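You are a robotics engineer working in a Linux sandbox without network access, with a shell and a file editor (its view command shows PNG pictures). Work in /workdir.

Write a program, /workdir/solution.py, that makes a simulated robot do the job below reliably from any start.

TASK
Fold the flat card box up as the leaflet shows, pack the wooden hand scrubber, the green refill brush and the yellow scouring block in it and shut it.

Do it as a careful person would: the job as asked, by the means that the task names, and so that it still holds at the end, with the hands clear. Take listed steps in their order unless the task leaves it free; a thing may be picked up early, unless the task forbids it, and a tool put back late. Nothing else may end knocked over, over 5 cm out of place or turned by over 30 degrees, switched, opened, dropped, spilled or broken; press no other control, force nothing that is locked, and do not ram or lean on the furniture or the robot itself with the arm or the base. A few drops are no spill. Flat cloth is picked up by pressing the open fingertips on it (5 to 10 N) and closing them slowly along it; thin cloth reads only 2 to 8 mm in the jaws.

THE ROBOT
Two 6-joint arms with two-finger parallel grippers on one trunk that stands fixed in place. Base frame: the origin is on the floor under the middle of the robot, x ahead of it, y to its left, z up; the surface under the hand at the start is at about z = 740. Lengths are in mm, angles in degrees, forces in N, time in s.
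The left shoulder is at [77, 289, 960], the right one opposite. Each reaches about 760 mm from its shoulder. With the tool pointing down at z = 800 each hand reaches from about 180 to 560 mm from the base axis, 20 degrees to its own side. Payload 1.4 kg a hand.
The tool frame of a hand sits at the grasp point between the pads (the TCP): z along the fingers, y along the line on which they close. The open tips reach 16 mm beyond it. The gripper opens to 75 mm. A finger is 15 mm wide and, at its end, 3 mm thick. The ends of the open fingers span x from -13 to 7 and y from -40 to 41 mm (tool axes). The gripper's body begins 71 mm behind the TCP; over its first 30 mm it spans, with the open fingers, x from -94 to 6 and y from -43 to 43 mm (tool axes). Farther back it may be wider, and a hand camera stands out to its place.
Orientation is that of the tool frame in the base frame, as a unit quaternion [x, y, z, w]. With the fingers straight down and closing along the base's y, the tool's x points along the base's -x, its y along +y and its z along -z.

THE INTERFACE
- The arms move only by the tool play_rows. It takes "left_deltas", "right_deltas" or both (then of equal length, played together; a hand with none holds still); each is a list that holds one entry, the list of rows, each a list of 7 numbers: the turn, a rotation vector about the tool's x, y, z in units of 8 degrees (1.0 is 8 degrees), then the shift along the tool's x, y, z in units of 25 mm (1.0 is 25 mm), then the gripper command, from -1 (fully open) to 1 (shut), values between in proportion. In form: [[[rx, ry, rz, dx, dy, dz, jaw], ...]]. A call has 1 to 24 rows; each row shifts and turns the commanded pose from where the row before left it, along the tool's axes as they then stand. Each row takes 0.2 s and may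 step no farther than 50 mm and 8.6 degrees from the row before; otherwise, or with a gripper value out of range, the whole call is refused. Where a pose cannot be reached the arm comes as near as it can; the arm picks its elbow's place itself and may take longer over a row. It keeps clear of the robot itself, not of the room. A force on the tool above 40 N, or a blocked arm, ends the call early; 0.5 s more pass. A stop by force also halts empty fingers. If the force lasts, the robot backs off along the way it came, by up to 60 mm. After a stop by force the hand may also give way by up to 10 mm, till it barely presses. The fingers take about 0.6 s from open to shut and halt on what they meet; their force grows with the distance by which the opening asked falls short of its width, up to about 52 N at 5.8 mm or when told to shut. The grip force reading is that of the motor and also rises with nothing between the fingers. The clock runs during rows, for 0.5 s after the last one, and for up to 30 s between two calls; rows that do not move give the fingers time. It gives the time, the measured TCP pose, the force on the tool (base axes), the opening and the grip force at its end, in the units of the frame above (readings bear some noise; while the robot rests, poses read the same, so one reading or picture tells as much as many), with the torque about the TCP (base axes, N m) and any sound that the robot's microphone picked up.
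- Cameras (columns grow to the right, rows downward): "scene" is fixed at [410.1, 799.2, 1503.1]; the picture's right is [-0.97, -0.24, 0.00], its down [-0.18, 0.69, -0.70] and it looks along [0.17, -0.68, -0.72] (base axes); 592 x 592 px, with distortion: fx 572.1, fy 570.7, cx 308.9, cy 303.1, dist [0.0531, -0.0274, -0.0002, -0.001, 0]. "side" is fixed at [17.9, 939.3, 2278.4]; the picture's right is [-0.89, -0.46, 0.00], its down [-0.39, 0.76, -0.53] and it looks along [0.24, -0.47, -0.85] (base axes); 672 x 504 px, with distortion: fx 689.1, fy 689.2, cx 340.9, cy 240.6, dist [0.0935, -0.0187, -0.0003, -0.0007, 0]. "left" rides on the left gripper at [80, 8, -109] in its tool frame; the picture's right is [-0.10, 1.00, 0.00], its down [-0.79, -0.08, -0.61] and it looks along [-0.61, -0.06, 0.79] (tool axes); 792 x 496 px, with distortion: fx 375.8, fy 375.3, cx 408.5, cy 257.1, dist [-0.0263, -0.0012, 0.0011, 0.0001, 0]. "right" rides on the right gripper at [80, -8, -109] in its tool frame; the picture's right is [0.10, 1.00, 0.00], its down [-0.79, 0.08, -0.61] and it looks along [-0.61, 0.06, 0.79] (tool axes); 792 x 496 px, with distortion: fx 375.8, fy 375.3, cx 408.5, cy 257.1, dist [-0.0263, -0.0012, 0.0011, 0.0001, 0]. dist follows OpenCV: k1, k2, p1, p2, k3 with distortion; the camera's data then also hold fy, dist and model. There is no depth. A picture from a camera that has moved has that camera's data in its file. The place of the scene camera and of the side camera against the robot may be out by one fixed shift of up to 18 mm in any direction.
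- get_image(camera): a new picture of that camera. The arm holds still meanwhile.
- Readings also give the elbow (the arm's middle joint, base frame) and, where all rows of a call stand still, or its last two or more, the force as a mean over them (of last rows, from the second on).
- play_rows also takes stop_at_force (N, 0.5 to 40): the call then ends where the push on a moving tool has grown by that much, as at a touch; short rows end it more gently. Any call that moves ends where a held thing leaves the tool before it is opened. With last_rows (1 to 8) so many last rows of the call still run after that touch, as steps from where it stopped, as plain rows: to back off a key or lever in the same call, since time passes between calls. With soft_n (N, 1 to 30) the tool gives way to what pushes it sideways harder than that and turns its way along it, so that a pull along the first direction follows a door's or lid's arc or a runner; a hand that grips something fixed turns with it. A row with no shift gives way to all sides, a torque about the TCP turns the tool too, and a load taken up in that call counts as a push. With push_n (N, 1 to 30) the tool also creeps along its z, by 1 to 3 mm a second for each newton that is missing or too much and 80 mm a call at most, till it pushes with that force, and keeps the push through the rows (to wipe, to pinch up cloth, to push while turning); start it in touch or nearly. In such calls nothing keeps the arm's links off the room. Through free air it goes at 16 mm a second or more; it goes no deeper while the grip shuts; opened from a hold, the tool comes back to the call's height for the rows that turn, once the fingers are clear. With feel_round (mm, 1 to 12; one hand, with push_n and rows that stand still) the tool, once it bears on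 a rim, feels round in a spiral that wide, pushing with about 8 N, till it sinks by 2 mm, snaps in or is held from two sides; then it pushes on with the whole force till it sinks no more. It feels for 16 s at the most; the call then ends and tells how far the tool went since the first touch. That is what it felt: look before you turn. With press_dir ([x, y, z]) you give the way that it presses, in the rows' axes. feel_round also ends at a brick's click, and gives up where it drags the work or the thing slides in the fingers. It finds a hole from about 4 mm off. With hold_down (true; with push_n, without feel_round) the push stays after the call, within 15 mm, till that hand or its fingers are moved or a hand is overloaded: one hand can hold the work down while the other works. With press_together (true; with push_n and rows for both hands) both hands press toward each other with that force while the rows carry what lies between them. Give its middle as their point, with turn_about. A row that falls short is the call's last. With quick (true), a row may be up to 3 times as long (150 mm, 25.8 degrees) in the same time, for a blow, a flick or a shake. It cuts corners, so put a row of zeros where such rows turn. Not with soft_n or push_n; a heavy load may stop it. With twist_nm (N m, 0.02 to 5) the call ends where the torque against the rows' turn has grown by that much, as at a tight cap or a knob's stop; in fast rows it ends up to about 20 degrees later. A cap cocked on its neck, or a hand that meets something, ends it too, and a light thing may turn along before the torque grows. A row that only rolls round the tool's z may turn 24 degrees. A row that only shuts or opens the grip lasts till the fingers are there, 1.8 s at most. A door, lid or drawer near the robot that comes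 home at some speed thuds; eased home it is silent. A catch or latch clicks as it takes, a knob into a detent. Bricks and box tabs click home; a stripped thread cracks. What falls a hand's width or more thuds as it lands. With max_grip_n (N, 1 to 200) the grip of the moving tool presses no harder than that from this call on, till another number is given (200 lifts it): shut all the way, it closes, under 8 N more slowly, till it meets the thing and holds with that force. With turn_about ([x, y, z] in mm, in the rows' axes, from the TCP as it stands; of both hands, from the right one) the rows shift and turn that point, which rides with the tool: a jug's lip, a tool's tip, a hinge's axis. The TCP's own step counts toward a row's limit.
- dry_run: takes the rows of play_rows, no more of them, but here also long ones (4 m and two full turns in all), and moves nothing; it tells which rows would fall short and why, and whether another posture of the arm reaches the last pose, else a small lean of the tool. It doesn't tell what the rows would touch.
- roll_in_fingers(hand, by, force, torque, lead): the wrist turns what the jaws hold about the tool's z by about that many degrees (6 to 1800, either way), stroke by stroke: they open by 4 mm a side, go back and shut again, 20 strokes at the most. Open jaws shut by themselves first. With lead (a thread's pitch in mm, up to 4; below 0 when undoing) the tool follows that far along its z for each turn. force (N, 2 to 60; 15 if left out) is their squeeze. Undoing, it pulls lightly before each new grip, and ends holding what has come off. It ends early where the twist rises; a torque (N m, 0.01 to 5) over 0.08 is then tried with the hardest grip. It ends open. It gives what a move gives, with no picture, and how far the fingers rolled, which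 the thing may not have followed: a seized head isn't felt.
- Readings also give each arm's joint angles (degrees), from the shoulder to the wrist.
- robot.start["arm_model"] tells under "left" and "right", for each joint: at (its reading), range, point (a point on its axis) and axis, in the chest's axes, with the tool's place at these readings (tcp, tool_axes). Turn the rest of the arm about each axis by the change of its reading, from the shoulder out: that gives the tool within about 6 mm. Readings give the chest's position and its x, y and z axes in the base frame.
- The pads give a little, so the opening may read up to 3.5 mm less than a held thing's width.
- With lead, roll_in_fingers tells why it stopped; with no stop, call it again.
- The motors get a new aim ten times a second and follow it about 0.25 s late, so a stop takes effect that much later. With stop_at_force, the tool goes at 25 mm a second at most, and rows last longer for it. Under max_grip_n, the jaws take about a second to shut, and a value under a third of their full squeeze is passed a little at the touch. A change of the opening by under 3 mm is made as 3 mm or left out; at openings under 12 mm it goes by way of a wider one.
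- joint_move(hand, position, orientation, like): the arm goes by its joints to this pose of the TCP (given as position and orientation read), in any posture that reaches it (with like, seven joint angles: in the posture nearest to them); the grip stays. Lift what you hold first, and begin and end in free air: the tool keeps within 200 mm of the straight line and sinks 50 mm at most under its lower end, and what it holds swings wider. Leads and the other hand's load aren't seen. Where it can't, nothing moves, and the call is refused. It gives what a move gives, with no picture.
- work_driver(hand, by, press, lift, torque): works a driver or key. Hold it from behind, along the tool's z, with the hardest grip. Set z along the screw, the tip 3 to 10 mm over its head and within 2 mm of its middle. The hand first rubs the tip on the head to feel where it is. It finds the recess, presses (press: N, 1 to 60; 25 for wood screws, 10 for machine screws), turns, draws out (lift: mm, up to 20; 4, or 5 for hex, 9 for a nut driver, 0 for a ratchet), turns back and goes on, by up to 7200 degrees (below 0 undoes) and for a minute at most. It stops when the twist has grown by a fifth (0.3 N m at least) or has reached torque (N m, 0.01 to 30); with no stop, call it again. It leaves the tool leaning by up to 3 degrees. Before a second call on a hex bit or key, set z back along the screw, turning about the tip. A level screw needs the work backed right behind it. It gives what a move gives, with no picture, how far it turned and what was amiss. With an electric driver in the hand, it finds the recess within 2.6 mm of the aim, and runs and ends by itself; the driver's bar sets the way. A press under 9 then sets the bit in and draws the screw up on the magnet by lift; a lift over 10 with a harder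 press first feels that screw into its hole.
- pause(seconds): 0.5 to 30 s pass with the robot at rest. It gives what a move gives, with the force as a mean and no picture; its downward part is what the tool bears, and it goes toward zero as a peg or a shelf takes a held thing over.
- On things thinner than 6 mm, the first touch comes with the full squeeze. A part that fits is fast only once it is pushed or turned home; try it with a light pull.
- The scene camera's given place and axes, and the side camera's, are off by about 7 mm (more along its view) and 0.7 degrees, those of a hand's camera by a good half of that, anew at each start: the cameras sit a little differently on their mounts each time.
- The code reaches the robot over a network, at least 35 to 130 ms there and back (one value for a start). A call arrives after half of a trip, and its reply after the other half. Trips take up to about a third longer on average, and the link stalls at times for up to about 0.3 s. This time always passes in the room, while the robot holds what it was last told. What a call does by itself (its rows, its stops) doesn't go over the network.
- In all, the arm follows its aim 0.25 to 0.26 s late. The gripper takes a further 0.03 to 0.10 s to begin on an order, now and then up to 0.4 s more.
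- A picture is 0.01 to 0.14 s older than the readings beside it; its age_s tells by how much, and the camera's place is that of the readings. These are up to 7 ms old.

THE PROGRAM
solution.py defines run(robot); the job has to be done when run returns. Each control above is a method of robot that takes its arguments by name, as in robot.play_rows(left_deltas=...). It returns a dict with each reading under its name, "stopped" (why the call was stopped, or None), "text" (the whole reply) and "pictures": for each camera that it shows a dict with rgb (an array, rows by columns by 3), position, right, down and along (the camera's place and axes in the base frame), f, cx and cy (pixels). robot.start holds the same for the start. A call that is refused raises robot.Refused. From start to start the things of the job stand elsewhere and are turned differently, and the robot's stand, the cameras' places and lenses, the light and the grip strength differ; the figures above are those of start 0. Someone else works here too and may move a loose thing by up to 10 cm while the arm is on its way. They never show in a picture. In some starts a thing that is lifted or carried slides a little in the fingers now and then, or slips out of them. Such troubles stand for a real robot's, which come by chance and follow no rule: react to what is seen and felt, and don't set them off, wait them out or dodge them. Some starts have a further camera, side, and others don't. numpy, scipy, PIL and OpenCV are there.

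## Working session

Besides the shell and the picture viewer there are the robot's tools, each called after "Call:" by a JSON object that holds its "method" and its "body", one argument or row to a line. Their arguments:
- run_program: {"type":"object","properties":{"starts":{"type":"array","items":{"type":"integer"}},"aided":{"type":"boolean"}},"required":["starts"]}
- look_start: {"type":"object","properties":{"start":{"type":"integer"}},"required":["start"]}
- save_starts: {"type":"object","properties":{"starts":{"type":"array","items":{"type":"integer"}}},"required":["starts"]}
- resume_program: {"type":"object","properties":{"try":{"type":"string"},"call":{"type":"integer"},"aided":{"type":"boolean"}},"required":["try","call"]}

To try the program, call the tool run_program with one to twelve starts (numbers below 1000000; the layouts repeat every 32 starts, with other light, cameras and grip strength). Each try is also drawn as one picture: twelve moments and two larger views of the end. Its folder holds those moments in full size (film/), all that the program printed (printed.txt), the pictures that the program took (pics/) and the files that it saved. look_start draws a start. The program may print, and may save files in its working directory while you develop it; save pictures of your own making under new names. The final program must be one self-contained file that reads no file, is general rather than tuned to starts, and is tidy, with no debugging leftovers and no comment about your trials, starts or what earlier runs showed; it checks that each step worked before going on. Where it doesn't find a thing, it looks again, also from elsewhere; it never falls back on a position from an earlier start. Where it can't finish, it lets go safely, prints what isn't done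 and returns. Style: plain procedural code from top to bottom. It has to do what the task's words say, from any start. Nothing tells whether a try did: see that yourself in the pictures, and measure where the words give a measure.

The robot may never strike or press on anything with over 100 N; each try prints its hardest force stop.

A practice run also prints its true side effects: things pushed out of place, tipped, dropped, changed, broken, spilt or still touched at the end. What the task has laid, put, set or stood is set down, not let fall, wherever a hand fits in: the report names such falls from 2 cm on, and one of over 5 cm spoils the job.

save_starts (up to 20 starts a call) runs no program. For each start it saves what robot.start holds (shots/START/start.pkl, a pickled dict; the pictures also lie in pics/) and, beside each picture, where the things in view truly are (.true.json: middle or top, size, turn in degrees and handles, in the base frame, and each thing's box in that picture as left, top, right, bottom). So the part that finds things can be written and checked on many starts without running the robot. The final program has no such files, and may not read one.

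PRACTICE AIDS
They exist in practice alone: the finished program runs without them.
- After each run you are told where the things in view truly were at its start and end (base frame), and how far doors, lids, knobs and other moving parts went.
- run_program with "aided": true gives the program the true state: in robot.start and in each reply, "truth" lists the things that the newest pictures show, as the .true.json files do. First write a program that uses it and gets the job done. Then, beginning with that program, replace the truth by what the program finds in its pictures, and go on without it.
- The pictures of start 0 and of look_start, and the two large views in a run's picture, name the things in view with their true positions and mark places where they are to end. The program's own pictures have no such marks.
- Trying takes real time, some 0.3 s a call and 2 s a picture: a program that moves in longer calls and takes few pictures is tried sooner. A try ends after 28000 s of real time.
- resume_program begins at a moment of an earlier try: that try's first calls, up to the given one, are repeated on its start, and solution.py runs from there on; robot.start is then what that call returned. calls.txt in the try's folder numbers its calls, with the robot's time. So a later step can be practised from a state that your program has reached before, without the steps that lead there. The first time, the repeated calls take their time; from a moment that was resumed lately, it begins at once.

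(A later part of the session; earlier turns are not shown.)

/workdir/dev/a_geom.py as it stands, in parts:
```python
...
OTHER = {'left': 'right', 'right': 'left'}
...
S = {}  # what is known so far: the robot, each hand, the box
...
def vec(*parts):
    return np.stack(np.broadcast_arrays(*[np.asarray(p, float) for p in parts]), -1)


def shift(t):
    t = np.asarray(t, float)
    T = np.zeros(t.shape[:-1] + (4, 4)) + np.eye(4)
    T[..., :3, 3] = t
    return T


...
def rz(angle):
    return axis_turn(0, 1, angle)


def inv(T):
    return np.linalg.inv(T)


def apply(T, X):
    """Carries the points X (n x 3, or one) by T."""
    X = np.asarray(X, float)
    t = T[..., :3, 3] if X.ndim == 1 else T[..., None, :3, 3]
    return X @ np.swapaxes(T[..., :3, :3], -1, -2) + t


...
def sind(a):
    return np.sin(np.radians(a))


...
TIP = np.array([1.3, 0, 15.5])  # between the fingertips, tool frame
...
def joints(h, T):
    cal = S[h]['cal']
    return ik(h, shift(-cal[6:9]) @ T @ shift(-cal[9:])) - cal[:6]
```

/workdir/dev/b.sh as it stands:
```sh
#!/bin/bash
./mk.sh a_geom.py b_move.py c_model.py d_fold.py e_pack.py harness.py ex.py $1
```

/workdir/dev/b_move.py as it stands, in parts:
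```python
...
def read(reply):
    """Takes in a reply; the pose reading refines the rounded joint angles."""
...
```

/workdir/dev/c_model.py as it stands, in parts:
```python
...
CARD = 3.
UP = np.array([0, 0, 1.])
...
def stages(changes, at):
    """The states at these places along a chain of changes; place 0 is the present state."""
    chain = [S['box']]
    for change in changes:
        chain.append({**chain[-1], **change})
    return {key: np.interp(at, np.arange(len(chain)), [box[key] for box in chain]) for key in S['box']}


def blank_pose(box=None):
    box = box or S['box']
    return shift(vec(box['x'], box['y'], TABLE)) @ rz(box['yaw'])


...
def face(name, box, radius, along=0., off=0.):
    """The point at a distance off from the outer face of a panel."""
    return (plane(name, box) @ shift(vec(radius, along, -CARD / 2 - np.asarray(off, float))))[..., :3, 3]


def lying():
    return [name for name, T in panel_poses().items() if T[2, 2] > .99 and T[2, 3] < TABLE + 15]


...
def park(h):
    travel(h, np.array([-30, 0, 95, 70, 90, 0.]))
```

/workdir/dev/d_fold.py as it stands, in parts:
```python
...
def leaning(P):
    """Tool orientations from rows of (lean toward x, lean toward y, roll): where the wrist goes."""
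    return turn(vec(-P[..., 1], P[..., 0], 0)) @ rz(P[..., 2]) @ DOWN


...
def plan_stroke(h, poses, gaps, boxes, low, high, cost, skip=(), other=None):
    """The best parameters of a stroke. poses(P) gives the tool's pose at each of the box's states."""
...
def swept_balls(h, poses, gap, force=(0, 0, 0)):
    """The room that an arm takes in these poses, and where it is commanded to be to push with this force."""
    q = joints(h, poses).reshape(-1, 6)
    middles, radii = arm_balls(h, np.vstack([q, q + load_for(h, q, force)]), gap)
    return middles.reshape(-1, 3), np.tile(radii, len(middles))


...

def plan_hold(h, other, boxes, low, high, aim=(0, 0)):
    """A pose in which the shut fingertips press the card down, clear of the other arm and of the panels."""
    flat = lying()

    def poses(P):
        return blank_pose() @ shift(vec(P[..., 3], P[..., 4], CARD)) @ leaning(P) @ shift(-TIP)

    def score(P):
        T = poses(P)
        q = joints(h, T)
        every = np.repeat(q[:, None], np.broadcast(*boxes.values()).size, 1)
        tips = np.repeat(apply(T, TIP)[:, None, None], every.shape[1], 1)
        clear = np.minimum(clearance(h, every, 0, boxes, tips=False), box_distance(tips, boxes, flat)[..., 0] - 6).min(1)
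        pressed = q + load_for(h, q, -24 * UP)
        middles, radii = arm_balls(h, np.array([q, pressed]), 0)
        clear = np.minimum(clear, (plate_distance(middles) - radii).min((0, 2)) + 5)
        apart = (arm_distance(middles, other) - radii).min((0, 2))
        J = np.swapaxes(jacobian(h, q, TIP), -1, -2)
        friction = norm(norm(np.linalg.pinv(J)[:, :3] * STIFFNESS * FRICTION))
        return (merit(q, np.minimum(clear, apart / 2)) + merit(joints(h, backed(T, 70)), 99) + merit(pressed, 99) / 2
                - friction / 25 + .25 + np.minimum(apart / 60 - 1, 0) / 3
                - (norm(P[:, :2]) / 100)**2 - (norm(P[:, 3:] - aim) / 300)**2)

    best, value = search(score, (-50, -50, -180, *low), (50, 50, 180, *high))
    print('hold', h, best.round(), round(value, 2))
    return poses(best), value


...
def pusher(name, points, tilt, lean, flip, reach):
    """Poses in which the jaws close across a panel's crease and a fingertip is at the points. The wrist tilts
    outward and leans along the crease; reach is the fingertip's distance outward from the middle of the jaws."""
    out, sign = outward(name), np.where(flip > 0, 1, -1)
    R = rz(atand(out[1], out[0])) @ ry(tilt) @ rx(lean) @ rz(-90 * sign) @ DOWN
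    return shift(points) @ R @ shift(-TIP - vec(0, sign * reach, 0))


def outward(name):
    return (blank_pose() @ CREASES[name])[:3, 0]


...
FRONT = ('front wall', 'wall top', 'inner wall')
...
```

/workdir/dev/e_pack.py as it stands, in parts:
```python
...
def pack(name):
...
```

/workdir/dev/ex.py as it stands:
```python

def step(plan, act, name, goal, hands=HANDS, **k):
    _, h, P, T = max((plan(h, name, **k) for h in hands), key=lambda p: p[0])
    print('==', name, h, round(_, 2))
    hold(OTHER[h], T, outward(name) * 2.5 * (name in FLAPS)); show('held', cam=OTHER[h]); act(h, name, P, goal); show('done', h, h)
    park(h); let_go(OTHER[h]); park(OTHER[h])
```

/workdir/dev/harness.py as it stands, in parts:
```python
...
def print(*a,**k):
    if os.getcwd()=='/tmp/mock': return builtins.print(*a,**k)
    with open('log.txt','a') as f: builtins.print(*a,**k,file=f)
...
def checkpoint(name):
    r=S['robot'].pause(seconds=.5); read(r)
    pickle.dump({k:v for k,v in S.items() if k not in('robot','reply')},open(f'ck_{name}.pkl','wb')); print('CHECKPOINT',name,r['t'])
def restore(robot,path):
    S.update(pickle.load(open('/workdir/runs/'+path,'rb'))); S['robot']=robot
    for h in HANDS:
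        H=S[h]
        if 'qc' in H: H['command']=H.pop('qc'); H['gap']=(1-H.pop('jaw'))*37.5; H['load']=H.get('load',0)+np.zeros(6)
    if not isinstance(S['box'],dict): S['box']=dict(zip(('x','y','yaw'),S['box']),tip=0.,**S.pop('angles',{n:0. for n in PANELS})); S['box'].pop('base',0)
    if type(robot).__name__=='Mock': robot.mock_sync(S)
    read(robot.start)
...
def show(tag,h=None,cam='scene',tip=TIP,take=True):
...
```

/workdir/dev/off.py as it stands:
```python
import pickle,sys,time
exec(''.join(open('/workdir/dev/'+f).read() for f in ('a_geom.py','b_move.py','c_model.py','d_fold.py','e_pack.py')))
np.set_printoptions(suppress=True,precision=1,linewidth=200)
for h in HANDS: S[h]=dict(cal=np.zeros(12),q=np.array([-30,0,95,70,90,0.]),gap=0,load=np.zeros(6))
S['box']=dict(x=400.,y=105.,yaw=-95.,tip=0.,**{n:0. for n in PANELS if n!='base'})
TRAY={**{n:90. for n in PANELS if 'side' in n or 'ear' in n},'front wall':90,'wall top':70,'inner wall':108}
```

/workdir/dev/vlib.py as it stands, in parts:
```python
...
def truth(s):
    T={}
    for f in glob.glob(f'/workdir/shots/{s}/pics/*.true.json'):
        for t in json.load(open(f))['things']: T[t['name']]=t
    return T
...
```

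```bash
cd /workdir/dev && cat vlib.py vis.py cal.py arm.py sheet.py pr.sh ck.sh mk.sh; python3 - <<'E'
from vlib import truth
for k,v in truth(12).items():
    if 'box' not in k: print(k,v)
E
```

```text
import json,glob,pickle,numpy as np,cv2
def load(s): return pickle.load(open(f'/workdir/shots/{s}/start.pkl','rb'))
def truth(s):
    T={}
    for f in glob.glob(f'/workdir/shots/{s}/pics/*.true.json'):
        for t in json.load(open(f))['things']: T[t['name']]=t
    return T
def boxpose(T):
    b=T['flat card box']; c=np.array(b['centre'][:2])
    P=[np.array(T['flat card box '+n][k][:2])-c for n in ['front wall','wall top','inner wall','back wall','lid','lid flap'] if 'flat card box '+n in T for k in ('pivot','centre')]
    u=np.linalg.svd(np.array(P))[2][0]
    y0=np.radians(b['yaw']); ey=np.array([-np.sin(y0),np.cos(y0)])
    if u@ey<0:u=-u
    return c[0],c[1],np.arctan2(-u[0],u[1])
def proj(p,X):
    R=np.array([p['right'],p['down'],p['along']])
    Y=(X-np.array(p['position']))@R.T
    x=Y[...,0]/Y[...,2];y=Y[...,1]/Y[...,2]
    k1,k2,p1,p2,k3=p.get('dist',[0]*5)
    r2=x*x+y*y; g=1+k1*r2+k2*r2*r2+k3*r2**3
    xd=x*g+2*p1*x*y+p2*(r2+2*x*x); yd=y*g+p1*(r2+2*y*y)+2*p2*x*y
    return np.stack([p['f']*xd+p['cx'],p.get('fy',p['f'])*yd+p['cy']],-1)
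def rect(p,pose,xr=(-180,180),yr=(-220,350),k=2,z=743):
    xs=np.arange(xr[0],xr[1],1/k); ys=np.arange(yr[1],yr[0],-1/k)
    X,Y=np.meshgrid(xs,ys); c,s=np.cos(pose[2]),np.sin(pose[2])
    W=np.stack([pose[0]+c*X-s*Y,pose[1]+s*X+c*Y,np.full_like(X,z)],-1)
    uv=proj(p,W).astype(np.float32)
    return cv2.remap(p['rgb'],uv[...,0],uv[...,1],cv2.INTER_CUBIC)
from scipy.ndimage import map_coordinates
from scipy.optimize import least_squares
TABLE=740.
def pose(R,t):
    T=np.eye(4); T[:3,:3]=R; T[:3,3]=t; return T
def apply(T,X): return np.asarray(X,float)@T[:3,:3].T+T[:3,3]
def inv(T): return pose(T[:3,:3].T,-T[:3,:3].T@T[:3,3])
def nudge(x,about=(0,0,0)):
    R=rotv(x[3:]); return pose(R,x[:3]+about-R@about)
def cam_pose(pic):
    return pose(Rot.from_matrix(np.array([pic['right'],pic['down'],pic['along']]).T).as_matrix(),pic['position'])
def project(pic,C,X):
    Y=(np.asarray(X,float)-C[:3,3])@C[:3,:3]; z=np.maximum(Y[...,2],1)
    x=np.clip(Y[...,0]/z,-2,2);y=np.clip(Y[...,1]/z,-2,2)
    k1,k2,p1,p2,k3=pic.get('dist',[0]*5)
    r2=x*x+y*y; rc=np.minimum(r2,2); g=1+k1*rc+k2*rc*rc+k3*rc**3
    return np.stack([pic['f']*(x*g+2*p1*x*y+p2*(r2+2*x*x))+pic['cx'],pic.get('fy',pic['f'])*(y*g+p1*(r2+2*y*y)+2*p2*x*y)+pic['cy']],-1)
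def sample(im,uv): return map_coordinates(im,[uv[...,1],uv[...,0]],order=1,mode='nearest')
def peak(d,ts):
    k=d.argmax(1); top=d.max(1)
    w=np.clip(d-.6*top[:,None],0,None)*(np.abs(ts-ts[k][:,None])<2.5)
    return (w*ts).sum(1)/(w.sum(1)+1e-9),top

FINGER=np.array([(10.43,65.19,-68.27),(8.59,44.35,-13.36),(8.06,39.81,14.79),(6.82,37.48,14.88),(-4.24,37.41,14.6),(-38.49,37.6,-29.45)])+[0,0,.6]
def fit_mount(pic,M0):
    spans=[np.linspace(.35,.9,8),np.linspace(.1,.92,8),np.array([.35,.65]),np.linspace(.2,.8,4),np.linspace(.05,.6,8)]
    P=np.vstack([FINGER[i]+t[:,None]*(FINGER[i+1]-FINGER[i]) for i,t in enumerate(spans)])
    T=np.vstack([np.tile(FINGER[i+1]-FINGER[i],(len(t),1)) for i,t in enumerate(spans)])
    sg=np.repeat([1,-1],len(P)); P=np.vstack([P,P*[1,-1,1]]); T=np.vstack([T,T*[1,-1,1]])
    gray=cv2.GaussianBlur(pic['rgb'].astype(np.float32).mean(2),(0,0),.7); x=np.zeros(6)
    for reach in (30,15,8,5,3,3):
        M=nudge(x,M0[:3,3])@M0
        u=project(pic,M,P); t=project(pic,M,P+T*.01)-u
        n=np.stack([-t[:,1],t[:,0]],1)*(sg/np.linalg.norm(t,axis=1))[:,None]
        ts=np.arange(-reach-1.5,reach+1.51,.25); v=sample(gray,u[:,None]+n[:,None]*ts[:,None])
        at,top=peak((v[:,12:]-v[:,:-12])*(v[:,:-12]<np.maximum(60,.6*v[:,12:])),ts[6:-6])
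        seen=u+n*at[:,None]; ok=top>18
        r=least_squares(lambda x:np.r_[((project(pic,nudge(x,M0[:3,3])@M0,P)-seen)*n).sum(1)*ok,x[:3]*.05,x[3:]*60],x,loss='cauchy',f_scale=max(.5,reach/6),x_scale=[1]*3+[.01]*3)
        x=r.x
    return nudge(x,M0[:3,3])@M0,np.mean(ok&(np.abs(r.fun[:-6])<.7))

# ---- blank outline
HALF=[(0,-187.3),(36,-187.3),(37,-190.4),(70,-190.4),(71,-187.3),(93,-187.3),(94.5,-130),(97,-130),(97,-76.5),(100,-76.5),(100,-132),(139.5,-132),(148,-112.5),(148,-74),(150,-74),(150,74),(148,74),(148,112.5),(139.5,132),(100,132),(100,76.5),(97,76.5),(97,129),(92,132),(103,137),(115,147),(126,160),(133,172),(137,185),(137,248),(93,265),(93,272),(88,272),(77,317),(0,317)]
def outline(step=6):
    P=[];N=[]
    for sg in (1,-1):
        for a,b in zip(HALF[:-1],HALF[1:]):
            a=np.array(a,float);b=np.array(b,float);L=np.linalg.norm(b-a)
            if L<12 or (abs(a[0]-b[0])<1 and 96<a[0]<101): continue
            t=(b-a)/L
            for s in np.arange(3,L-2,step):
                P.append([*((a+t*s)*[sg,1]),3]);N.append([sg*t[1],-t[0],0])
    return np.array(P),np.array(N)
def fit_blank(pic,C0,reaches=(40,30,20,12,8,5,3,3)):
    P,N=outline()
    im=cv2.GaussianBlur(pic['rgb'].astype(np.float32),(0,0),.7); f=im@np.array([.5,1,-1],np.float32); g=im.mean(2); x=np.zeros(6); ab=apply(C0,[0,0,150])
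    for reach in reaches:
        C=nudge(x,ab)@C0; u=project(pic,C,P); t=project(pic,C,P+np.cross([0,0,1],N))-u
        n=np.stack([-t[:,1],t[:,0]],1)/(np.linalg.norm(t,axis=1)[:,None]+1e-9); n*=np.sign((n*(project(pic,C,P+N)-u)).sum(1))[:,None]
        ts=np.arange(-reach-1.5,reach+1.51,.25); uv=u[:,None]+n[:,None]*ts[:,None]; v=sample(f,uv); gg=sample(g,uv)
        at,top=peak((v[:,:-12]-v[:,12:])*(gg[:,12:]>50),ts[6:-6]); seen=u+n*at[:,None]
        ok=(top>15)&((seen>3)&(seen<np.array(f.shape[::-1])-4)).all(1)
        r=least_squares(lambda x:np.r_[((project(pic,nudge(x,ab)@C0,P[ok])-seen[ok])*n[ok]).sum(1),x[:3]*.02,x[3:]*(100 if reach>10 else 5)],x,loss='cauchy',f_scale=max(.5,reach/5),x_scale=[1]*3+[.01]*3); x=r.x
    cov=np.linalg.inv(r.jac.T@r.jac)*.09
    return nudge(x,ab)@C0,(np.abs(r.fun[:-6])<.8).sum(),ok.sum(),np.sqrt(np.diag(cov))

# ---- true frame
def true_pose(h,q=None,cal=None):
    c=S[h]['cal'] if cal is None else cal
    p,R=fk(h,(S[h]['q'] if q is None else q)+c[:6])[:2]
    return pose(R,p+c[6:9]+R@c[9:12])
def joints(h,T):
    c=S[h]['cal']; q=ik(h,T[:3,3]-c[6:9]-T[:3,:3]@c[9:12],T[:3,:3])
    return None if q is None else q-c[:6]
def box_T(b): return pose(rz(b[2]),[b[0],b[1],TABLE])
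PRIOR=1/np.array([.6,.6,.6,3,2,3,12,12,8,1.5,1.5,1.5])
def calibrate(views):
    def res(x):
        B=box_T(x[24:]); o=[x[:12]*PRIOR,x[12:24]*PRIOR,(x[24:]-S['box0'])*[.1,.1,.3]]
        for h,q,T in views:
            A=true_pose(h,q,x[:12] if h=='left' else x[12:24]); W=B@T
            o+=[(A[:3,3]-W[:3,3])/1.2,np.degrees(logm(A[:3,:3]@W[:3,:3].T))/.35]
        return np.concatenate(o)
    r=least_squares(res,np.r_[S['left']['cal'],S['right']['cal'],S['box']],loss='soft_l1')
    S['left']['cal'],S['right']['cal'],S['box']=r.x[:12],r.x[12:24],r.x[24:]
    return r.fun[27:].reshape(-1,6)*[1.2,1.2,1.2,.35,.35,.35]

def load_cmd(h,q,F):
    if F is None: return 0
    return fk(h,q)[2][:3].T@np.asarray(F,float)/1000/KP
def follow(paths,jaws=None,force=None,tail=1,**kw):
    """paths: hand -> joint targets, one a row; friction is fed forward"""
    out={}; n=max(len(p) for p in paths.values())+tail
    for h,path in paths.items():
        last=S[h]['q']; F=(force or {}).get(h)
        s=np.clip((S[h]['qc']-last-S[h].get('load',0))/BAND,-1,1); out[h]=[]
        for k in range(n):
            q=path[min(k,len(path)-1)]
            s=np.clip(s+(q-last)/.15,-1,1); last=q
            S[h]['load']=load_cmd(h,q,F)
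            out[h].append(q+BAND*s+S[h]['load'])
    j={h:(list(v)+[v[-1]]*n)[:n] if np.ndim(v) else [v]*n for h,v in jaws.items()} if jaws else None
    return send(out,j,**kw)
def between(A,B,t):
    return pose(A[:3,:3]@rotv(logm(A[:3,:3].T@B[:3,:3])*t),A[:3,3]+(B[:3,3]-A[:3,3])*t)
def line(h,T,step=15,turn=6,start=None):
    A=true_pose(h) if start is None else start
    n=int(np.ceil(max(.01,np.linalg.norm(T[:3,3]-A[:3,3])/step,np.degrees(np.linalg.norm(logm(A[:3,:3].T@T[:3,:3])))/turn)))
    path=[joints(h,between(A,T,(k+1)/n)) for k in range(n)]
    assert all(margin(q)>-1 for q in path),('unreachable',h,T[:3,3],path[-1])
    return path
def sweep(h,q,speed=6):
    q0=S[h]['q']; n=max(2,int(np.ceil(np.abs(q-q0).max()/speed)))
    return [q0+(q-q0)*(k+1)/n for k in range(n)]
def settle(h,q,tol=1.2,tries=4):
    for _ in range(tries):
        if np.linalg.norm(fk(h,q)[0]-fk(h,S[h]['q'])[0])<tol: break
        e=q-S[h]['q']; lag=S[h]['qc']-S[h]['q']
        c=np.where(np.abs(e)<.08,S[h]['qc'],np.where(lag*np.sign(e)>.75*BAND,S[h]['qc']+e*.9,q+BAND*np.sign(e)*.85))
        send({h:[c,c]})
def go(h,T,step=15,jaw=None,exact=False,force=None):
    path=line(h,T,step); follow({h:path},None if jaw is None else {h:jaw},{h:force},tail=2)
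    if exact: settle(h,path[-1])
def tool_at(point,R,tip=(1.3,0,15.5)):
    """pose of the TCP that puts the tool point tip at point"""
    return pose(R,np.asarray(point,float)-R@np.asarray(tip,float))
def B(): return box_T(S['box'])
PARK=np.array([-30,0,95,70,90,0.])
def start_up(robot):
    e=np.zeros((1,6))
    init(robot)
    for h in HANDS: S[h]['cal']=np.zeros(12)
    b=[t for t in robot.start['truth'] if t['name']=='flat card box'][0]
    S['box0']=np.array([*b['centre'][:2],b['yaw']]); S['box']=S['box0'].copy()
    follow({h:sweep(h,PARK) for h in HANDS})
    views=[]
    for h in HANDS:
        best=0
        for at,yaw,tx,ty in (((0,30,110),0,0,0),((-70,-20,90),-60,-25,0),((70,60,90),60,-10,0),((0,110,100),20,-25,-25),((20,-60,80),-30,15,-20)):
            c=apply(B(),at); az=np.degrees(np.arctan2(c[1]-300*SIDE[h],c[0]-60))
            for lean in range(0,60,5):
                q=joints(h,pose(rz(az)@ry(ty-lean)@rx(tx*SIDE[h])@rz(yaw*SIDE[h])@DOWN,c))
                if margin(q)>6: break
            else: continue
            follow({h:sweep(h,q,7)},tail=2); pic=snap(h)
            if best<.95:
                M,sc=fit_mount(pic,inv(pose(*meas(h)[::-1]))@cam_pose(pic))
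                if sc>best: best,S[h]['mount']=sc,M
            C,ni,n,sd=fit_blank(pic,inv(B())@true_pose(h)@S[h]['mount'])
            if ni>.6*n and sd[:3].max()<1:
                views.append((h,S[h]['q'].copy(),C@inv(S[h]['mount']))); e=calibrate(views)
            else: print('bad view',h,ni,n,sd)
        follow({h:sweep(h,PARK,7)})
    print('cal',S['left']['cal'],S['right']['cal'],S['box'],len(views),'rms',np.sqrt((e**2).mean(0)))
import numpy as np, cv2, pickle
from scipy.spatial.transform import Rotation as Rot
np.set_printoptions(suppress=True,linewidth=200,precision=2)
HANDS=('left','right')
DOWN=np.diag([-1.,1,-1])
JIDX=[0,1,3,4,5,6]
S={}

def rotv(v):
    return cv2.Rodrigues(np.asarray(v,float))[0]
def logm(R):
    return Rot.from_matrix(R).as_rotvec()
def rx(a): return rotv([np.radians(a),0,0])
def ry(a): return rotv([0,np.radians(a),0])
def rz(a): return rotv([0,0,np.radians(a)])

SIDE={'left':1,'right':-1}
LIMITS=np.array([[-148,173],[-88,118],[2,175],[-88,88],[2,178],[-118,118]],float)
UPPER,FORE,FORE_UP,WRIST,TOOL,TOOL_OUT=264.,245.,60.,74.,166.25,44.
def fk(h,q):
    s=SIDE[h]; P=np.zeros((6,3)); A=np.zeros((6,3))
    R=rz(-s*q[0]); P[0]=[60,300*s,960]; A[0]=[0,0,-s]; A[1:4]=R[:,1]
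    P[1]=P[0]+20*R[:,0]
    R=R@ry(q[1]); P[2]=P[1]+UPPER*R[:,2]
    R=R@ry(q[2]-90); P[3]=P[2]+R@[FORE,0,FORE_UP]
    R=R@ry(q[3]-90); P[4]=P[5]=P[3]-WRIST*R[:,2]; A[4]=s*R[:,0]
    R=R@rx(s*(q[4]-90)); A[5]=s*R[:,2]
    R=R@rz(s*q[5])@DOWN
    p=P[5]+R@[TOOL_OUT,0,TOOL]
    return p,R,np.vstack([np.cross(A,p-P).T,A.T]),P
def ik(h,p,R):
    s=SIDE[h]
    w=np.asarray(p,float)-R@[TOOL_OUT,0,TOOL]-[60,300*s,960]
    head=np.degrees(np.arctan2(w[1],w[0]))
    L=rz(-head)@R; z=L[:,2]
    roll=np.degrees(np.arcsin(np.clip(z[1],-1,1))); pitch=np.arctan2(-z[0],-z[2])
    r=np.hypot(w[0],w[1])-20+WRIST*np.sin(pitch); up=w[2]+WRIST*np.cos(pitch)
    d=np.hypot(r,up); fore=np.hypot(FORE,FORE_UP)
    if not abs(UPPER-fore)+20<d<UPPER+fore: return None
    q2=np.degrees(np.arctan2(r,up)-np.arccos((UPPER**2+d*d-fore**2)/(2*UPPER*d)))
    q3=180+np.degrees(np.arctan2(FORE_UP,FORE)-np.arccos((UPPER**2+fore**2-d*d)/(2*UPPER*fore)))
    pitch=np.degrees(pitch)
    M=(ry(pitch)@rx(roll)).T@L@DOWN
    return np.array([-s*head,q2,q3,pitch+180-q2-q3,90+s*roll,s*np.degrees(np.arctan2(M[1,0],M[0,0]))])
def margin(q):
    return -99 if q is None else min((q-LIMITS[:,0]).min(),(LIMITS[:,1]-q).min(),q[2]-25)
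def read(r):
    S['r']=r
    for h in HANDS:
        q=np.array(r[h+'_joint angles'])[JIDX]
        p0,R0,J,_=fk(h,q)
        e=np.r_[np.array(r[h+'_position'])-p0,logm(Rot.from_quat(r[h+'_orientation']).as_matrix()@R0.T)]
        A=np.vstack([J*np.radians(1)/np.array([.1,.1,.1,.001,.001,.001])[:,None],np.eye(6)/0.035])
        S[h]['q']=q+np.linalg.lstsq(A,np.r_[e/np.array([.1,.1,.1,.001,.001,.001]),np.zeros(6)],rcond=None)[0]
def init(robot):
    S['robot']=robot
    for h in HANDS: S[h]=dict(jaw=-1.)
    read(robot.start)
    for h in HANDS: S[h]['qc']=S[h]['q'].copy()
def send(paths,jaws=None,**kw):
    """paths: hand -> list of joint commands, one a row"""
    n=len(next(iter(paths.values())))
    full={h:[] for h in paths}; fj={h:[] for h in (jaws or {})}
    for i in range(n):
        k=1
        for h in paths:
            p0,R0=fk(h,paths[h][i-1] if i else S[h]['qc'])[:2]; p,R=fk(h,paths[h][i])[:2]
            k=max(k,int(np.ceil(np.linalg.norm(p-p0)/45)),int(np.ceil(np.degrees(np.linalg.norm(logm(R0.T@R)))/8)))
        for h in paths:
            q0=paths[h][i-1] if i else S[h]['qc']
            full[h]+=[q0+(paths[h][i]-q0)*(j+1)/k for j in range(k)]
            if h in fj: fj[h]+=[jaws[h][i]]*k
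    paths,jaws=full,fj
    n=len(next(iter(paths.values())))
    for a in range(0,n,24):
        args={}
        for h,path in paths.items():
            p0,R0=fk(h,S[h]['qc'])[:2]; rows=[]
            for i in range(a,min(n,a+24)):
                p,R=fk(h,path[i])[:2]
                if jaws and h in jaws: S[h]['jaw']=float(jaws[h][i])
                rows.append([*map(float,np.degrees(logm(R0.T@R))/8),*map(float,R0.T@(p-p0)/25),S[h]['jaw']])
                p0,R0=p,R; S[h]['qc']=np.array(path[i])
            args[h+'_deltas']=[rows]
        r=S['robot'].play_rows(**args,**kw); read(r)
        if r['stopped']: print('STOP',r['stopped']); break
    return r

BAND=np.array([.42,1.3,.9,.85,.85,.65])
KP=np.array([80,80,80,10,10,10.])*np.pi/180
def meas(h): return fk(h,S[h]['q'])[:2]
def jmove(goals,speed=5,jaw=None,tail=2):
    n=max(2,int(np.ceil(max(np.abs(q-S[h]['q']).max() for h,q in goals.items())/speed)))
    paths={}
    for h,q in goals.items():
        q0=S[h]['qc']; q1=q+BAND*np.clip((q-S[h]['q'])/0.3,-1,1)
        u=np.arange(1,n+1)/n
        paths[h]=[q0+(q1-q0)*t for t in u]+[q1]*tail
    return send(paths,{h:[j]*(n+tail) for h,j in jaw.items()} if jaw else None)
def solve(h,p,R):
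    q=ik(h,p,R)
    return q if margin(q)>1 else None
def frame(z,x):
    z=np.array(z,float);z/=np.linalg.norm(z);x=np.array(x,float);x-=z*(x@z);x/=np.linalg.norm(x)
    return np.array([x,np.cross(z,x),z]).T
def snap(cam):
    g=S['robot'].get_image(camera=cam); S['truth']={t['name']:t for t in g.get('truth',[])} if isinstance(g.get('truth',[]),list) else g['truth']
    return g['pictures'][cam]
import sys,glob,cv2,numpy as np
# usage: sheet.py run pattern [cols] [cellw] [x0 y0 x1 y1]
d=sorted(glob.glob('/workdir/runs/%s*'%sys.argv[1]))[0]; F=[]
for p in sys.argv[2].split(','): F+=sorted(glob.glob(d+'/'+p+'*.png'))
cols=int(sys.argv[3]) if len(sys.argv)>3 else 3; w=int(sys.argv[4]) if len(sys.argv)>4 else 520
ims=[]
for f in F:
    im=cv2.imread(f)
    if len(sys.argv)>5: x0,y0,x1,y1=map(int,sys.argv[5:9]); im=im[y0:y1,x0:x1]
    im=(255*(im/255.)**.75).astype(np.uint8); im=cv2.resize(im,(w,int(im.shape[0]*w/im.shape[1])),interpolation=cv2.INTER_CUBIC if w>im.shape[1] else cv2.INTER_AREA)
    cv2.putText(im,f.split('/')[-1][:-4],(4,16),0,.55,(0,255,255),1,cv2.LINE_AA); ims.append(im)
h=max(i.shape[0] for i in ims); W=np.zeros((h*((len(ims)+cols-1)//cols),w*min(cols,len(ims)),3),np.uint8)
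for k,im in enumerate(ims): W[k//cols*h:k//cols*h+im.shape[0],k%cols*w:k%cols*w+w]=im
cv2.imwrite('/tmp/a.png',W)
#!/bin/bash
# newest run's prints, shortened
d=$(ls -d /workdir/runs/${1:-}*|tail -1); grep -vE '^\s+(~|\^|File "<|File "/opt)' $d/log.txt | grep -E "${2:-.}" | cut -c1-${3:-230}
#!/bin/bash
# list checkpoints of a run with call numbers
d=$(ls -d /workdir/runs/$1*|head -1); grep CHECKPOINT $d/log.txt | while read a n t; do echo "$d ck_$n call $(awk -v t=$t '$2==t{print $1}' $d/calls.txt|tail -1)"; done
#!/bin/bash
cd /workdir/dev; cat "$@" > ../solution.py; python3 -m py_compile ../solution.py
wooden hand scrubber {'name': 'wooden hand scrubber', 'centre': [410.0, -338.0, 754.0], 'size': [80.0, 32.0, 20.0], 'yaw': 14.0, 'tilt': 0, 'foot_top_z': [744.0, 764.0], 'box': [37, 208, 124, 278]}
green refill brush {'name': 'green refill brush', 'centre': [397.0, -254.0, 754.0], 'size': [49.0, 49.0, 20.0], 'yaw': -170.0, 'tilt': 0, 'foot_top_z': [744.0, 764.0], 'box': [116, 210, 177, 259]}
yellow scouring block {'name': 'yellow scouring block', 'centre': [379.0, -171.0, 754.0], 'size': [75.0, 45.0, 20.0], 'yaw': 7.0, 'tilt': 0, 'foot_top_z': [744.0, 764.0], 'box': [172, 177, 258, 256]}
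grey order tray {'name': 'grey order tray', 'centre': [395.0, -254.0, 746.0], 'size': [125.0, 280.0, 12.0], 'yaw': 10.0, 'tilt': 0, 'foot_top_z': [740.0, 752.0], 'box': [3, 146, 294, 289]}
```

```bash
cd /workdir/dev && cat > e23.py <<'E'

def run(robot):
    restore(robot, '048_start12/ck_creased.pkl')
    for name, x, y, yaw in (('wooden hand scrubber', 410, -338, 14), ('green refill brush', 397, -254, 0), ('yellow scouring block', 379, -171, 7)):
        S[name] = shift([x, y, 744]) @ rz(yaw)
    for name in ('yellow scouring block', 'green refill brush', 'wooden hand scrubber'):
        pack(name)
    park('right'); show('packed'); show('packed', cam='side'); checkpoint('packed')
E
./b.sh e23.py && OPENBLAS_NUM_THREADS=1 python3 mock.py 12 2>&1 | tail -30
```

```text
yellow scouring block left [  20.   90. -155.] -2.7
yellow scouring block right [ -6.  11. -45.] -0.0
grip 0.0 0N box [370, 119, 741] -96.0 t0  tip [  50.  -267.6    8.5] F [-0.5 -0.3 -0.2]
put 0.0 box [370, 119, 741] -96.0 t0  tip [-43.5   0.1  -1.2] F [-0.5 -0.3 -0.2]
left box [370, 119, 741] -96.0 t0  tip [-41.    4.3  87.5] F [-0.5 -0.3 -0.2]
(array([  49.7, -267.7,   14. ]), 7.0, 0)
green refill brush left [-43. -57.   2.] -0.29
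green refill brush right [-18.  34.  62.] -0.05
grip 0.0 0N box [370, 119, 741] -96.0 t0  tip [  79.8 -346.8    9.6] F [-0.5 -0.3 -0.2]
put 0.0 box [370, 119, 741] -96.0 t0  tip [21.9 25.9 -2.8] F [-0.5 -0.3 -0.2]
left box [370, 119, 741] -96.0 t0  tip [26.6 34.2 90.2] F [-0.5 -0.3 -0.2]
(array([  79.1, -347.4,   14. ]), -170.0, 0)
wooden hand scrubber left [ 44. 140. -40.] -36.7
wooden hand scrubber right [ -7.  79. -69.] -0.01
grip 0.0 0N box [370, 119, 741] -96.0 t0  tip [ 104.  -428.6    8.6] F [-0.5 -0.3 -0.2]
put 0.0 box [370, 119, 741] -96.0 t0  tip [ 32.6 -25.   -1.6] F [-0.5 -0.3 -0.2]
left box [370, 119, 741] -96.0 t0  tip [ 35.7 -19.6  89.6] F [-0.5 -0.3 -0.2]
(array([ 103.7, -428.7,   14. ]), 14.0, 0)
packed box [370, 119, 741] -96.0 t0 
packed box [370, 119, 741] -96.0 t0 
CHECKPOINT packed 0.0
calls 46 rows 322
```

Call:
{"method": "resume_program", "body": {
  "try": "048_start12",
  "call": 830,
  "aided": true
}}

```text
start 12: the program ran to its end; ended at 1448 s after 93 calls; force stops 0; side effects: none; picture: runs/049_start12/film.png
truly, at the start (base frame, mm): flat card box middle [370.0, 119.0, 741.0], turned -96.0 degrees; wooden hand scrubber middle [410.0, -338.0, 754.0], turned 14.0 degrees; flat card box inside top [372.0, 119.0, 743.0], turned -96.0 degrees; green refill brush middle [397.0, -254.0, 754.0], turned -170.0 degrees; yellow scouring block middle [379.0, -171.0, 754.0], turned 7.0 degrees; flat card box right front ear middle [255.0, 7.0, 741.0], turned to -0.0 degrees (shut 90.0, open 0.0); flat card box front wall middle [267.0, 130.0, 741.0], turned to -0.0 degrees (shut 90.0, open 0.0); flat card box right side middle [357.0, -3.0, 741.0], turned to 0.0 degrees (shut 90.0, open 0.0); flat card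 box wall top middle [237.0, 133.0, 741.0], turned to -0.0 degrees (shut 90.0, open 0.0); flat card box inner wall middle [208.0, 136.0, 741.0], turned to -0.0 degrees (shut 90.0, open 0.0); flat card box right back ear middle [459.0, -14.0, 741.0], turned to 0.0 degrees (shut 90.0, open 0.0); grey order tray middle [395.0, -254.0, 746.0], turned 10.0 degrees; flat card box left front ear middle [281.0, 252.0, 741.0], turned to -0.0 degrees (shut 90.0, open 0.0); flat card box back wall middle [473.0, 108.0, 741.0], turned to -0.0 degrees (shut 90.0, open 0.0); flat card box left side middle [383.0, 242.0, 741.0], turned to 0.0 degrees (shut 90.0, open 0.0); flat card box left back ear middle [485.0, 231.0, 741.0], turned to 0.0 degrees (shut 90.0, open 0.0)
truly, at the end (base frame, mm): flat card box middle [368.0, 102.0, 741.0], turned -8.0 degrees; wooden hand scrubber middle [399.0, 75.0, 753.0], turned -8.0 degrees; flat card box lid flap middle [390.0, 261.0, 928.0], turned to 45.4 degrees (shut 90.0, open 0.0); flat card box left lid wing middle [293.0, 240.0, 852.0], turned to 88.1 degrees (shut 90.0, open 0.0); flat card box lid middle [387.0, 245.0, 841.0], turned to 30.1 degrees (shut 90.0, open 0.0); flat card box right lid wing middle [476.0, 215.0, 852.0], turned to 89.3 degrees (shut 90.0, open 0.0); grey order tray middle [395.0, -254.0, 746.0], turned 10.0 degrees; tea towel middle [591.0, 582.0, 760.0], its own corners [[704.0, 507.0, 769.0], [704.0, 656.0, 745.0], [490.0, 656.0, 745.0], [482.0, 511.0, 764.0]], 25% lying open; flat card box right back ear middle [445.0, 167.0, 768.0], turned to 87.2 degrees (shut 90.0, open 0.0); white towel tub middle [593.0, 580.0, 765.0], turned -90.0 degrees; flat card box left side middle [273.0, 115.0, 768.0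], turned to 90.9 degrees (shut 90.0, open 0.0)
truly, parts that move: flat card box right front ear turns from 90 (shut) to 0 (open) degrees: -0 at the start, -0 to -0 on the way, -0 at the end; flat card box front wall turns from 90 (shut) to 0 (open) degrees: -0 at the start, -0 to 89.5 on the way, 89.5 at the end; flat card box right side turns from 90 (shut) to 0 (open) degrees: 0 at the start, 0 to 89.5 on the way, 89.4 at the end; flat card box wall top turns from 90 (shut) to 0 (open) degrees: -0 at the start, -0 to 85.4 on the way, 85.4 at the end; flat card box inner wall turns from 90 (shut) to 0 (open) degrees: -0 at the start, -0 to 93.8 on the way, 93.8 at the end; flat card box right back ear turns from 90 (shut) to 0 (open) degrees: 0 at the start, 0 to 88.2 on the way, 87.2 at the end; flat card box left front ear turns from 90 (shut) to 0 (open) degrees: -0 at the start, -0 to -0 on the way, -0 at the end; flat card box back wall turns from 90 (shut) to 0 (open) degrees: -0 at the start, -0 to 68.7 on the way, 38.6 at the end
```

```bash
cd /workdir/dev && ./pr.sh 049; ./ck.sh 049; python3 sheet.py 049 s0,s1 4 400
```

```text
yellow scouring block left [  20.   90. -155.] -2.7
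yellow scouring block right [ -6.  11. -45.] -0.0
grip 44.7 11N box [368, 102, 741] -8.0 t0 LS=91 RS=89 LB=89 RB=87 FW=90 WT=85 LID=30 FL=45 LW=88 RW=89 tip [  48.5 -266.9    9.4] F [-0.2 -0.3  0. ]
put 44.7 box [368, 102, 741] -8.0 t0 LS=91 RS=89 LB=89 RB=87 FW=90 WT=85 IW=94 BW=39 LID=30 LW=88 RW=89 tip [-41.2   5.4  10.4] F [-0.1 -0.5  8.2]
left box [368, 102, 741] -8.0 t0 LS=91 RS=89 LB=89 RB=87 FW=90 WT=85 IW=94 BW=39 LID=30 LW=88 RW=89 tip [-42.    1.4  80. ] F [ 0.1 -0.4 -2. ]
(array([-40.4,   7.4,  13. ]), 82.0, 0)
green refill brush left [-43. -57.   2.] -0.29
green refill brush right [-18.  34.  62.] -0.05
grip 46.4 9N box [368, 102, 741] -8.0 t0 LS=91 RS=89 LB=89 FW=90 WT=85 BW=39 LID=30 FL=45 LW=88 RW=89 tip [  82.  -345.2   11.8] F [0.2 0.7 0.2]
put 46.1 box [368, 102, 741] -8.0 t0 LS=91 RS=89 LB=89 RB=87 FW=90 WT=85 IW=94 BW=39 LID=30 LW=88 RW=89 tip [25.9 33.6 12.5] F [-4.4 -7.3  7.5]
left box [368, 102, 741] -8.0 t0 LS=91 RS=89 LB=89 RB=87 FW=90 WT=85 BW=39 LID=30 FL=45 LW=88 RW=89 tip [27.1 34.1 91.2] F [-3.7 -6.4 -0.6]
(array([25. , 30.8, 13. ]), -152.0, 0)
wooden hand scrubber left [ 44. 140. -40.] -36.7
wooden hand scrubber right [ -7.  79. -69.] -0.01
grip 31.3 15N box [368, 102, 741] -8.0 t0 LB=89 RB=87 FW=90 WT=85 BW=39 LID=30 FL=45 LW=88 RW=89 tip [ 101.6 -431.1    7.7] F [-2.6  1.3  2.1]
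put 31.3 box [368, 102, 741] -8.0 t0 LS=91 RS=89 LB=89 RB=87 FW=90 WT=85 IW=94 BW=39 LID=30 LW=88 RW=89 tip [ 34.5 -21.3   9.1] F [-5.7 -7.3  4.1]
left box [368, 102, 741] -8.0 t0 LS=91 RS=89 LB=89 RB=87 FW=90 WT=85 IW=94 BW=39 LID=30 LW=88 RW=89 tip [ 35.2 -21.4  83.3] F [ 0.1  1.8 -1.2]
(array([ 35.3, -21.3,  13. ]), -8.0, 0)
packed box [368, 102, 741] -8.0 t0 LS=91 LB=89 RB=87 BW=39 LID=30 FL=45 LW=88 RW=89
packed box [368, 102, 741] -8.0 t0 LS=91 LB=89 RB=87 BW=39 LID=30 FL=45 LW=88 RW=89
CHECKPOINT packed 1448.4
/workdir/runs/049_start12 ck_packed call 923
```

View /tmp/a.png

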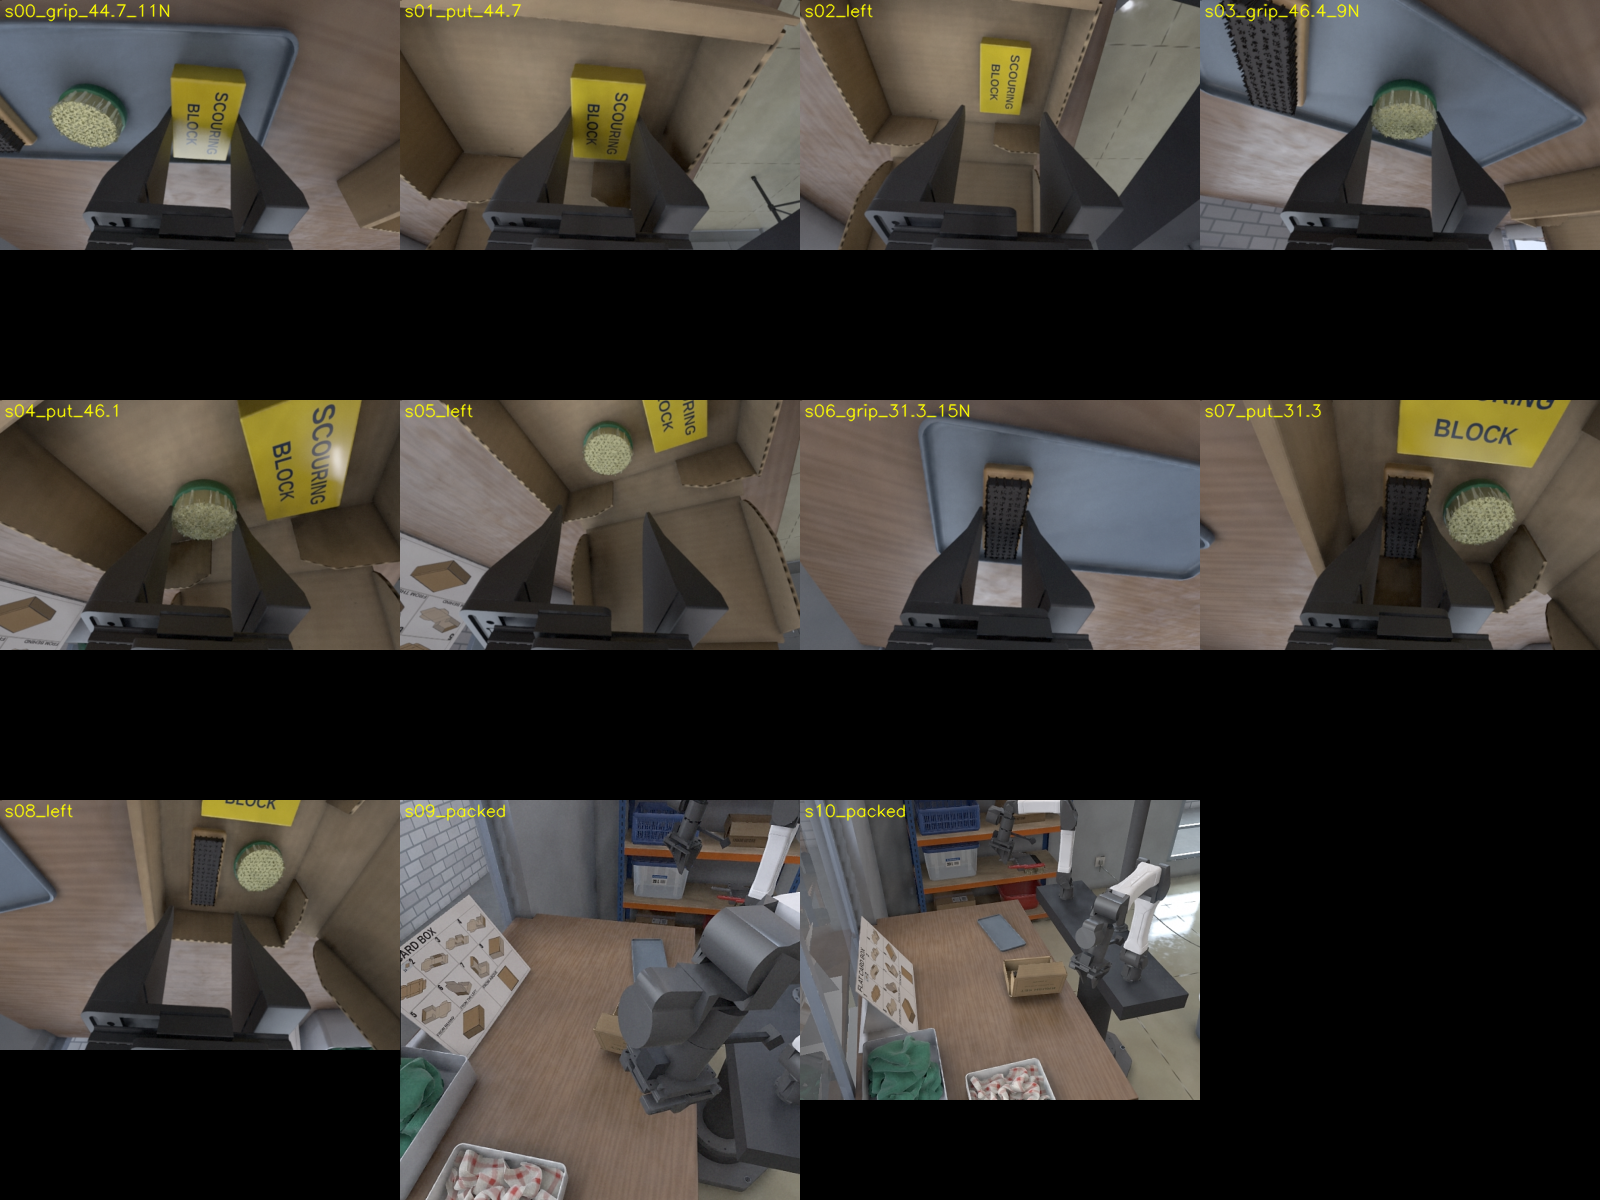

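```bash
cd /workdir/dev
cat > f_shut.py <<'E'


# ---------------------------------------------------------------- shutting the lid

ASTRIDE = 56  # opening with one fingertip on the lid and one behind the back wall
SHUTTING = [{'back wall': 90, 'lid': 45}, {'lid': 62}, {'lid flap': 80}, {'lid': 64, 'lid flap': 106}, {'lid': 76}, {'lid': 90, 'lid flap': 90}]


def astride_poses(P, k):
    """The parameters: lean along the crease, which finger, place along the crease."""
    box = stages(SHUTTING, k)
    tilt = np.degrees(np.arccos(np.clip((1 + 50 * sind(box['lid'])) / (ASTRIDE + 1.2), 0, 1)))
    tilt = np.where(np.asarray(k) < 2, np.interp(k, [0, 2], [55, 38]), tilt)
    return pusher('lid', face('lid', box, 50, P[..., 2], .5), tilt, P[..., 0], P[..., 1], -ASTRIDE / 2 - 1.2)


def tuck_poses(P, k):
    """The parameters: lean along the crease, which way round the hand is, place along the crease, tilt."""
    points = face('lid flap', stages(SHUTTING, k), 28, P[..., 2], np.interp(k, [2, 4], [1, 2.4]))
    return pusher('lid', points, P[..., 3], P[..., 0], P[..., 1], 0)


def plan_shut(h):
    k = np.array([0, 1, 2, 5.])
    P, value = plan_stroke(h, lambda P: astride_poses(P, k), ASTRIDE, stages(SHUTTING, k), (-20, -1, -15), (20, 1, 15),
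                           lambda P: (P[:, 0] / 40)**2 + (P[:, 2] / 60)**2)
    work = swept_balls(h, astride_poses(P, k), ASTRIDE, -8 * outward('lid') - 5 * UP)
    late = np.array([2, 3, 4, 5.])
    Q, tuck = plan_stroke(OTHER[h], lambda Q: tuck_poses(Q, late), 0, stages(SHUTTING, late), (-30, -1, -15, -50), (30, 1, 15, -20),
                          lambda Q: (Q[:, 0] / 60)**2 + (Q[:, 2] / 60)**2 + ((Q[:, 3] + 30) / 60)**2, other=work)
    T, held = plan_hold(OTHER[h], work, stages(SHUTTING, [0, 1, 1.5, 2]), (-40, -73.2), (40, -73.2), (0, -73), 56.2)
    print('shut', h, P.round(), round(value, 2), Q.round(), round(tuck, 2))
    return value + tuck + held, h, P, Q, T
E
python3 - <<'E'
s=open('/workdir/dev/d_fold.py').read()
s=s.replace("def plan_hold(h, other, boxes, low, high, aim=(0, 0)):","def plan_hold(h, other, boxes, low, high, aim=(0, 0), height=CARD):")
s=s.replace("    flat = lying()\n","    flat = lying() if height == CARD else FRONT\n")
s=s.replace("shift(vec(P[..., 3], P[..., 4], CARD)) @ leaning(P)","shift(vec(P[..., 3], P[..., 4], height)) @ leaning(P)")
open('/workdir/dev/d_fold.py','w').write(s)
E
sed -i 's/e_pack.py harness/e_pack.py f_shut.py harness/' b.sh; sed -i "s/'e_pack.py')/'e_pack.py','f_shut.py')/; s/'wall top':70,'inner wall':108/'wall top':85,'inner wall':94/" off.py
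OPENBLAS_NUM_THREADS=1 python3 - <<'E'
exec(open('/workdir/dev/off.py').read())
S['box'].update(TRAY,x=368,y=102,yaw=-8,**{'back wall':39,'lid':30,'lid flap':45,'left lid wing':88,'right lid wing':89})
v,h,P,Q,T=plan_shut('left')
print(joints('left',astride_poses(P,np.arange(7.))))
print(joints('right',tuck_poses(Q,np.arange(2,6.))))
B=inv(blank_pose())
print(apply(B@astride_poses(P,np.arange(7.)),[TIP+[0,28,0],TIP-[0,28,0]]).reshape(-1,6))
print(apply(B@tuck_poses(Q,np.arange(2,6.)),TIP))
E
```

```text
hold right [  1. -45. -61.   9. -73.] -0.34
shut left [-2.  1.  0.] -0.0 [  0.   0.  -0. -30.] -0.0
[[-14.2  52.6  88.1  64.6  39.3 -33.1]
 [  1.5  37.6 105.2  40.6  43.5  -7. ]
 [  5.6  34.8 107.2  36.8  52.1  -1.2]
 [  5.6  34.8 107.2  36.8  52.1  -1.2]
 [  6.2  34.5 107.3  36.6  53.4  -0.5]
 [  9.2  33.5 107.8  35.2  60.1   2.8]
 [ 10.7  34.2 108.2  33.5  63.3   4.3]]
[[ 34.8  28.9 100.5  29.4  68.5  46.9]
 [ 35.6  31.3 100.4  26.8  68.8  47.7]
 [ 36.5  33.5  99.6  25.   69.1  48.6]
 [ 36.1  36.4 102.6  19.3  69.   48.1]]
[[ -0.  170.1  33.9  -0.  138.   79.8]
 [ -0.   81.8  49.7  -0.   43.3  90.3]
 [ -0.   78.3  44.5  -0.   34.1  78.9]
 [ -0.   78.3  44.5  -0.   34.1  78.9]
 [ -0.   78.3  44.   -0.   33.3  77.4]
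 [ -0.   77.9  39.8  -0.   29.4  67.8]
 [ -0.   77.4  30.5  -0.   27.5  55.9]]
[[  0.  -77.3 115.7]
 [  0.  -69.5 101.4]
 [  0.  -60.7  90.1]
 [  0.  -65.2  60.9]]
```

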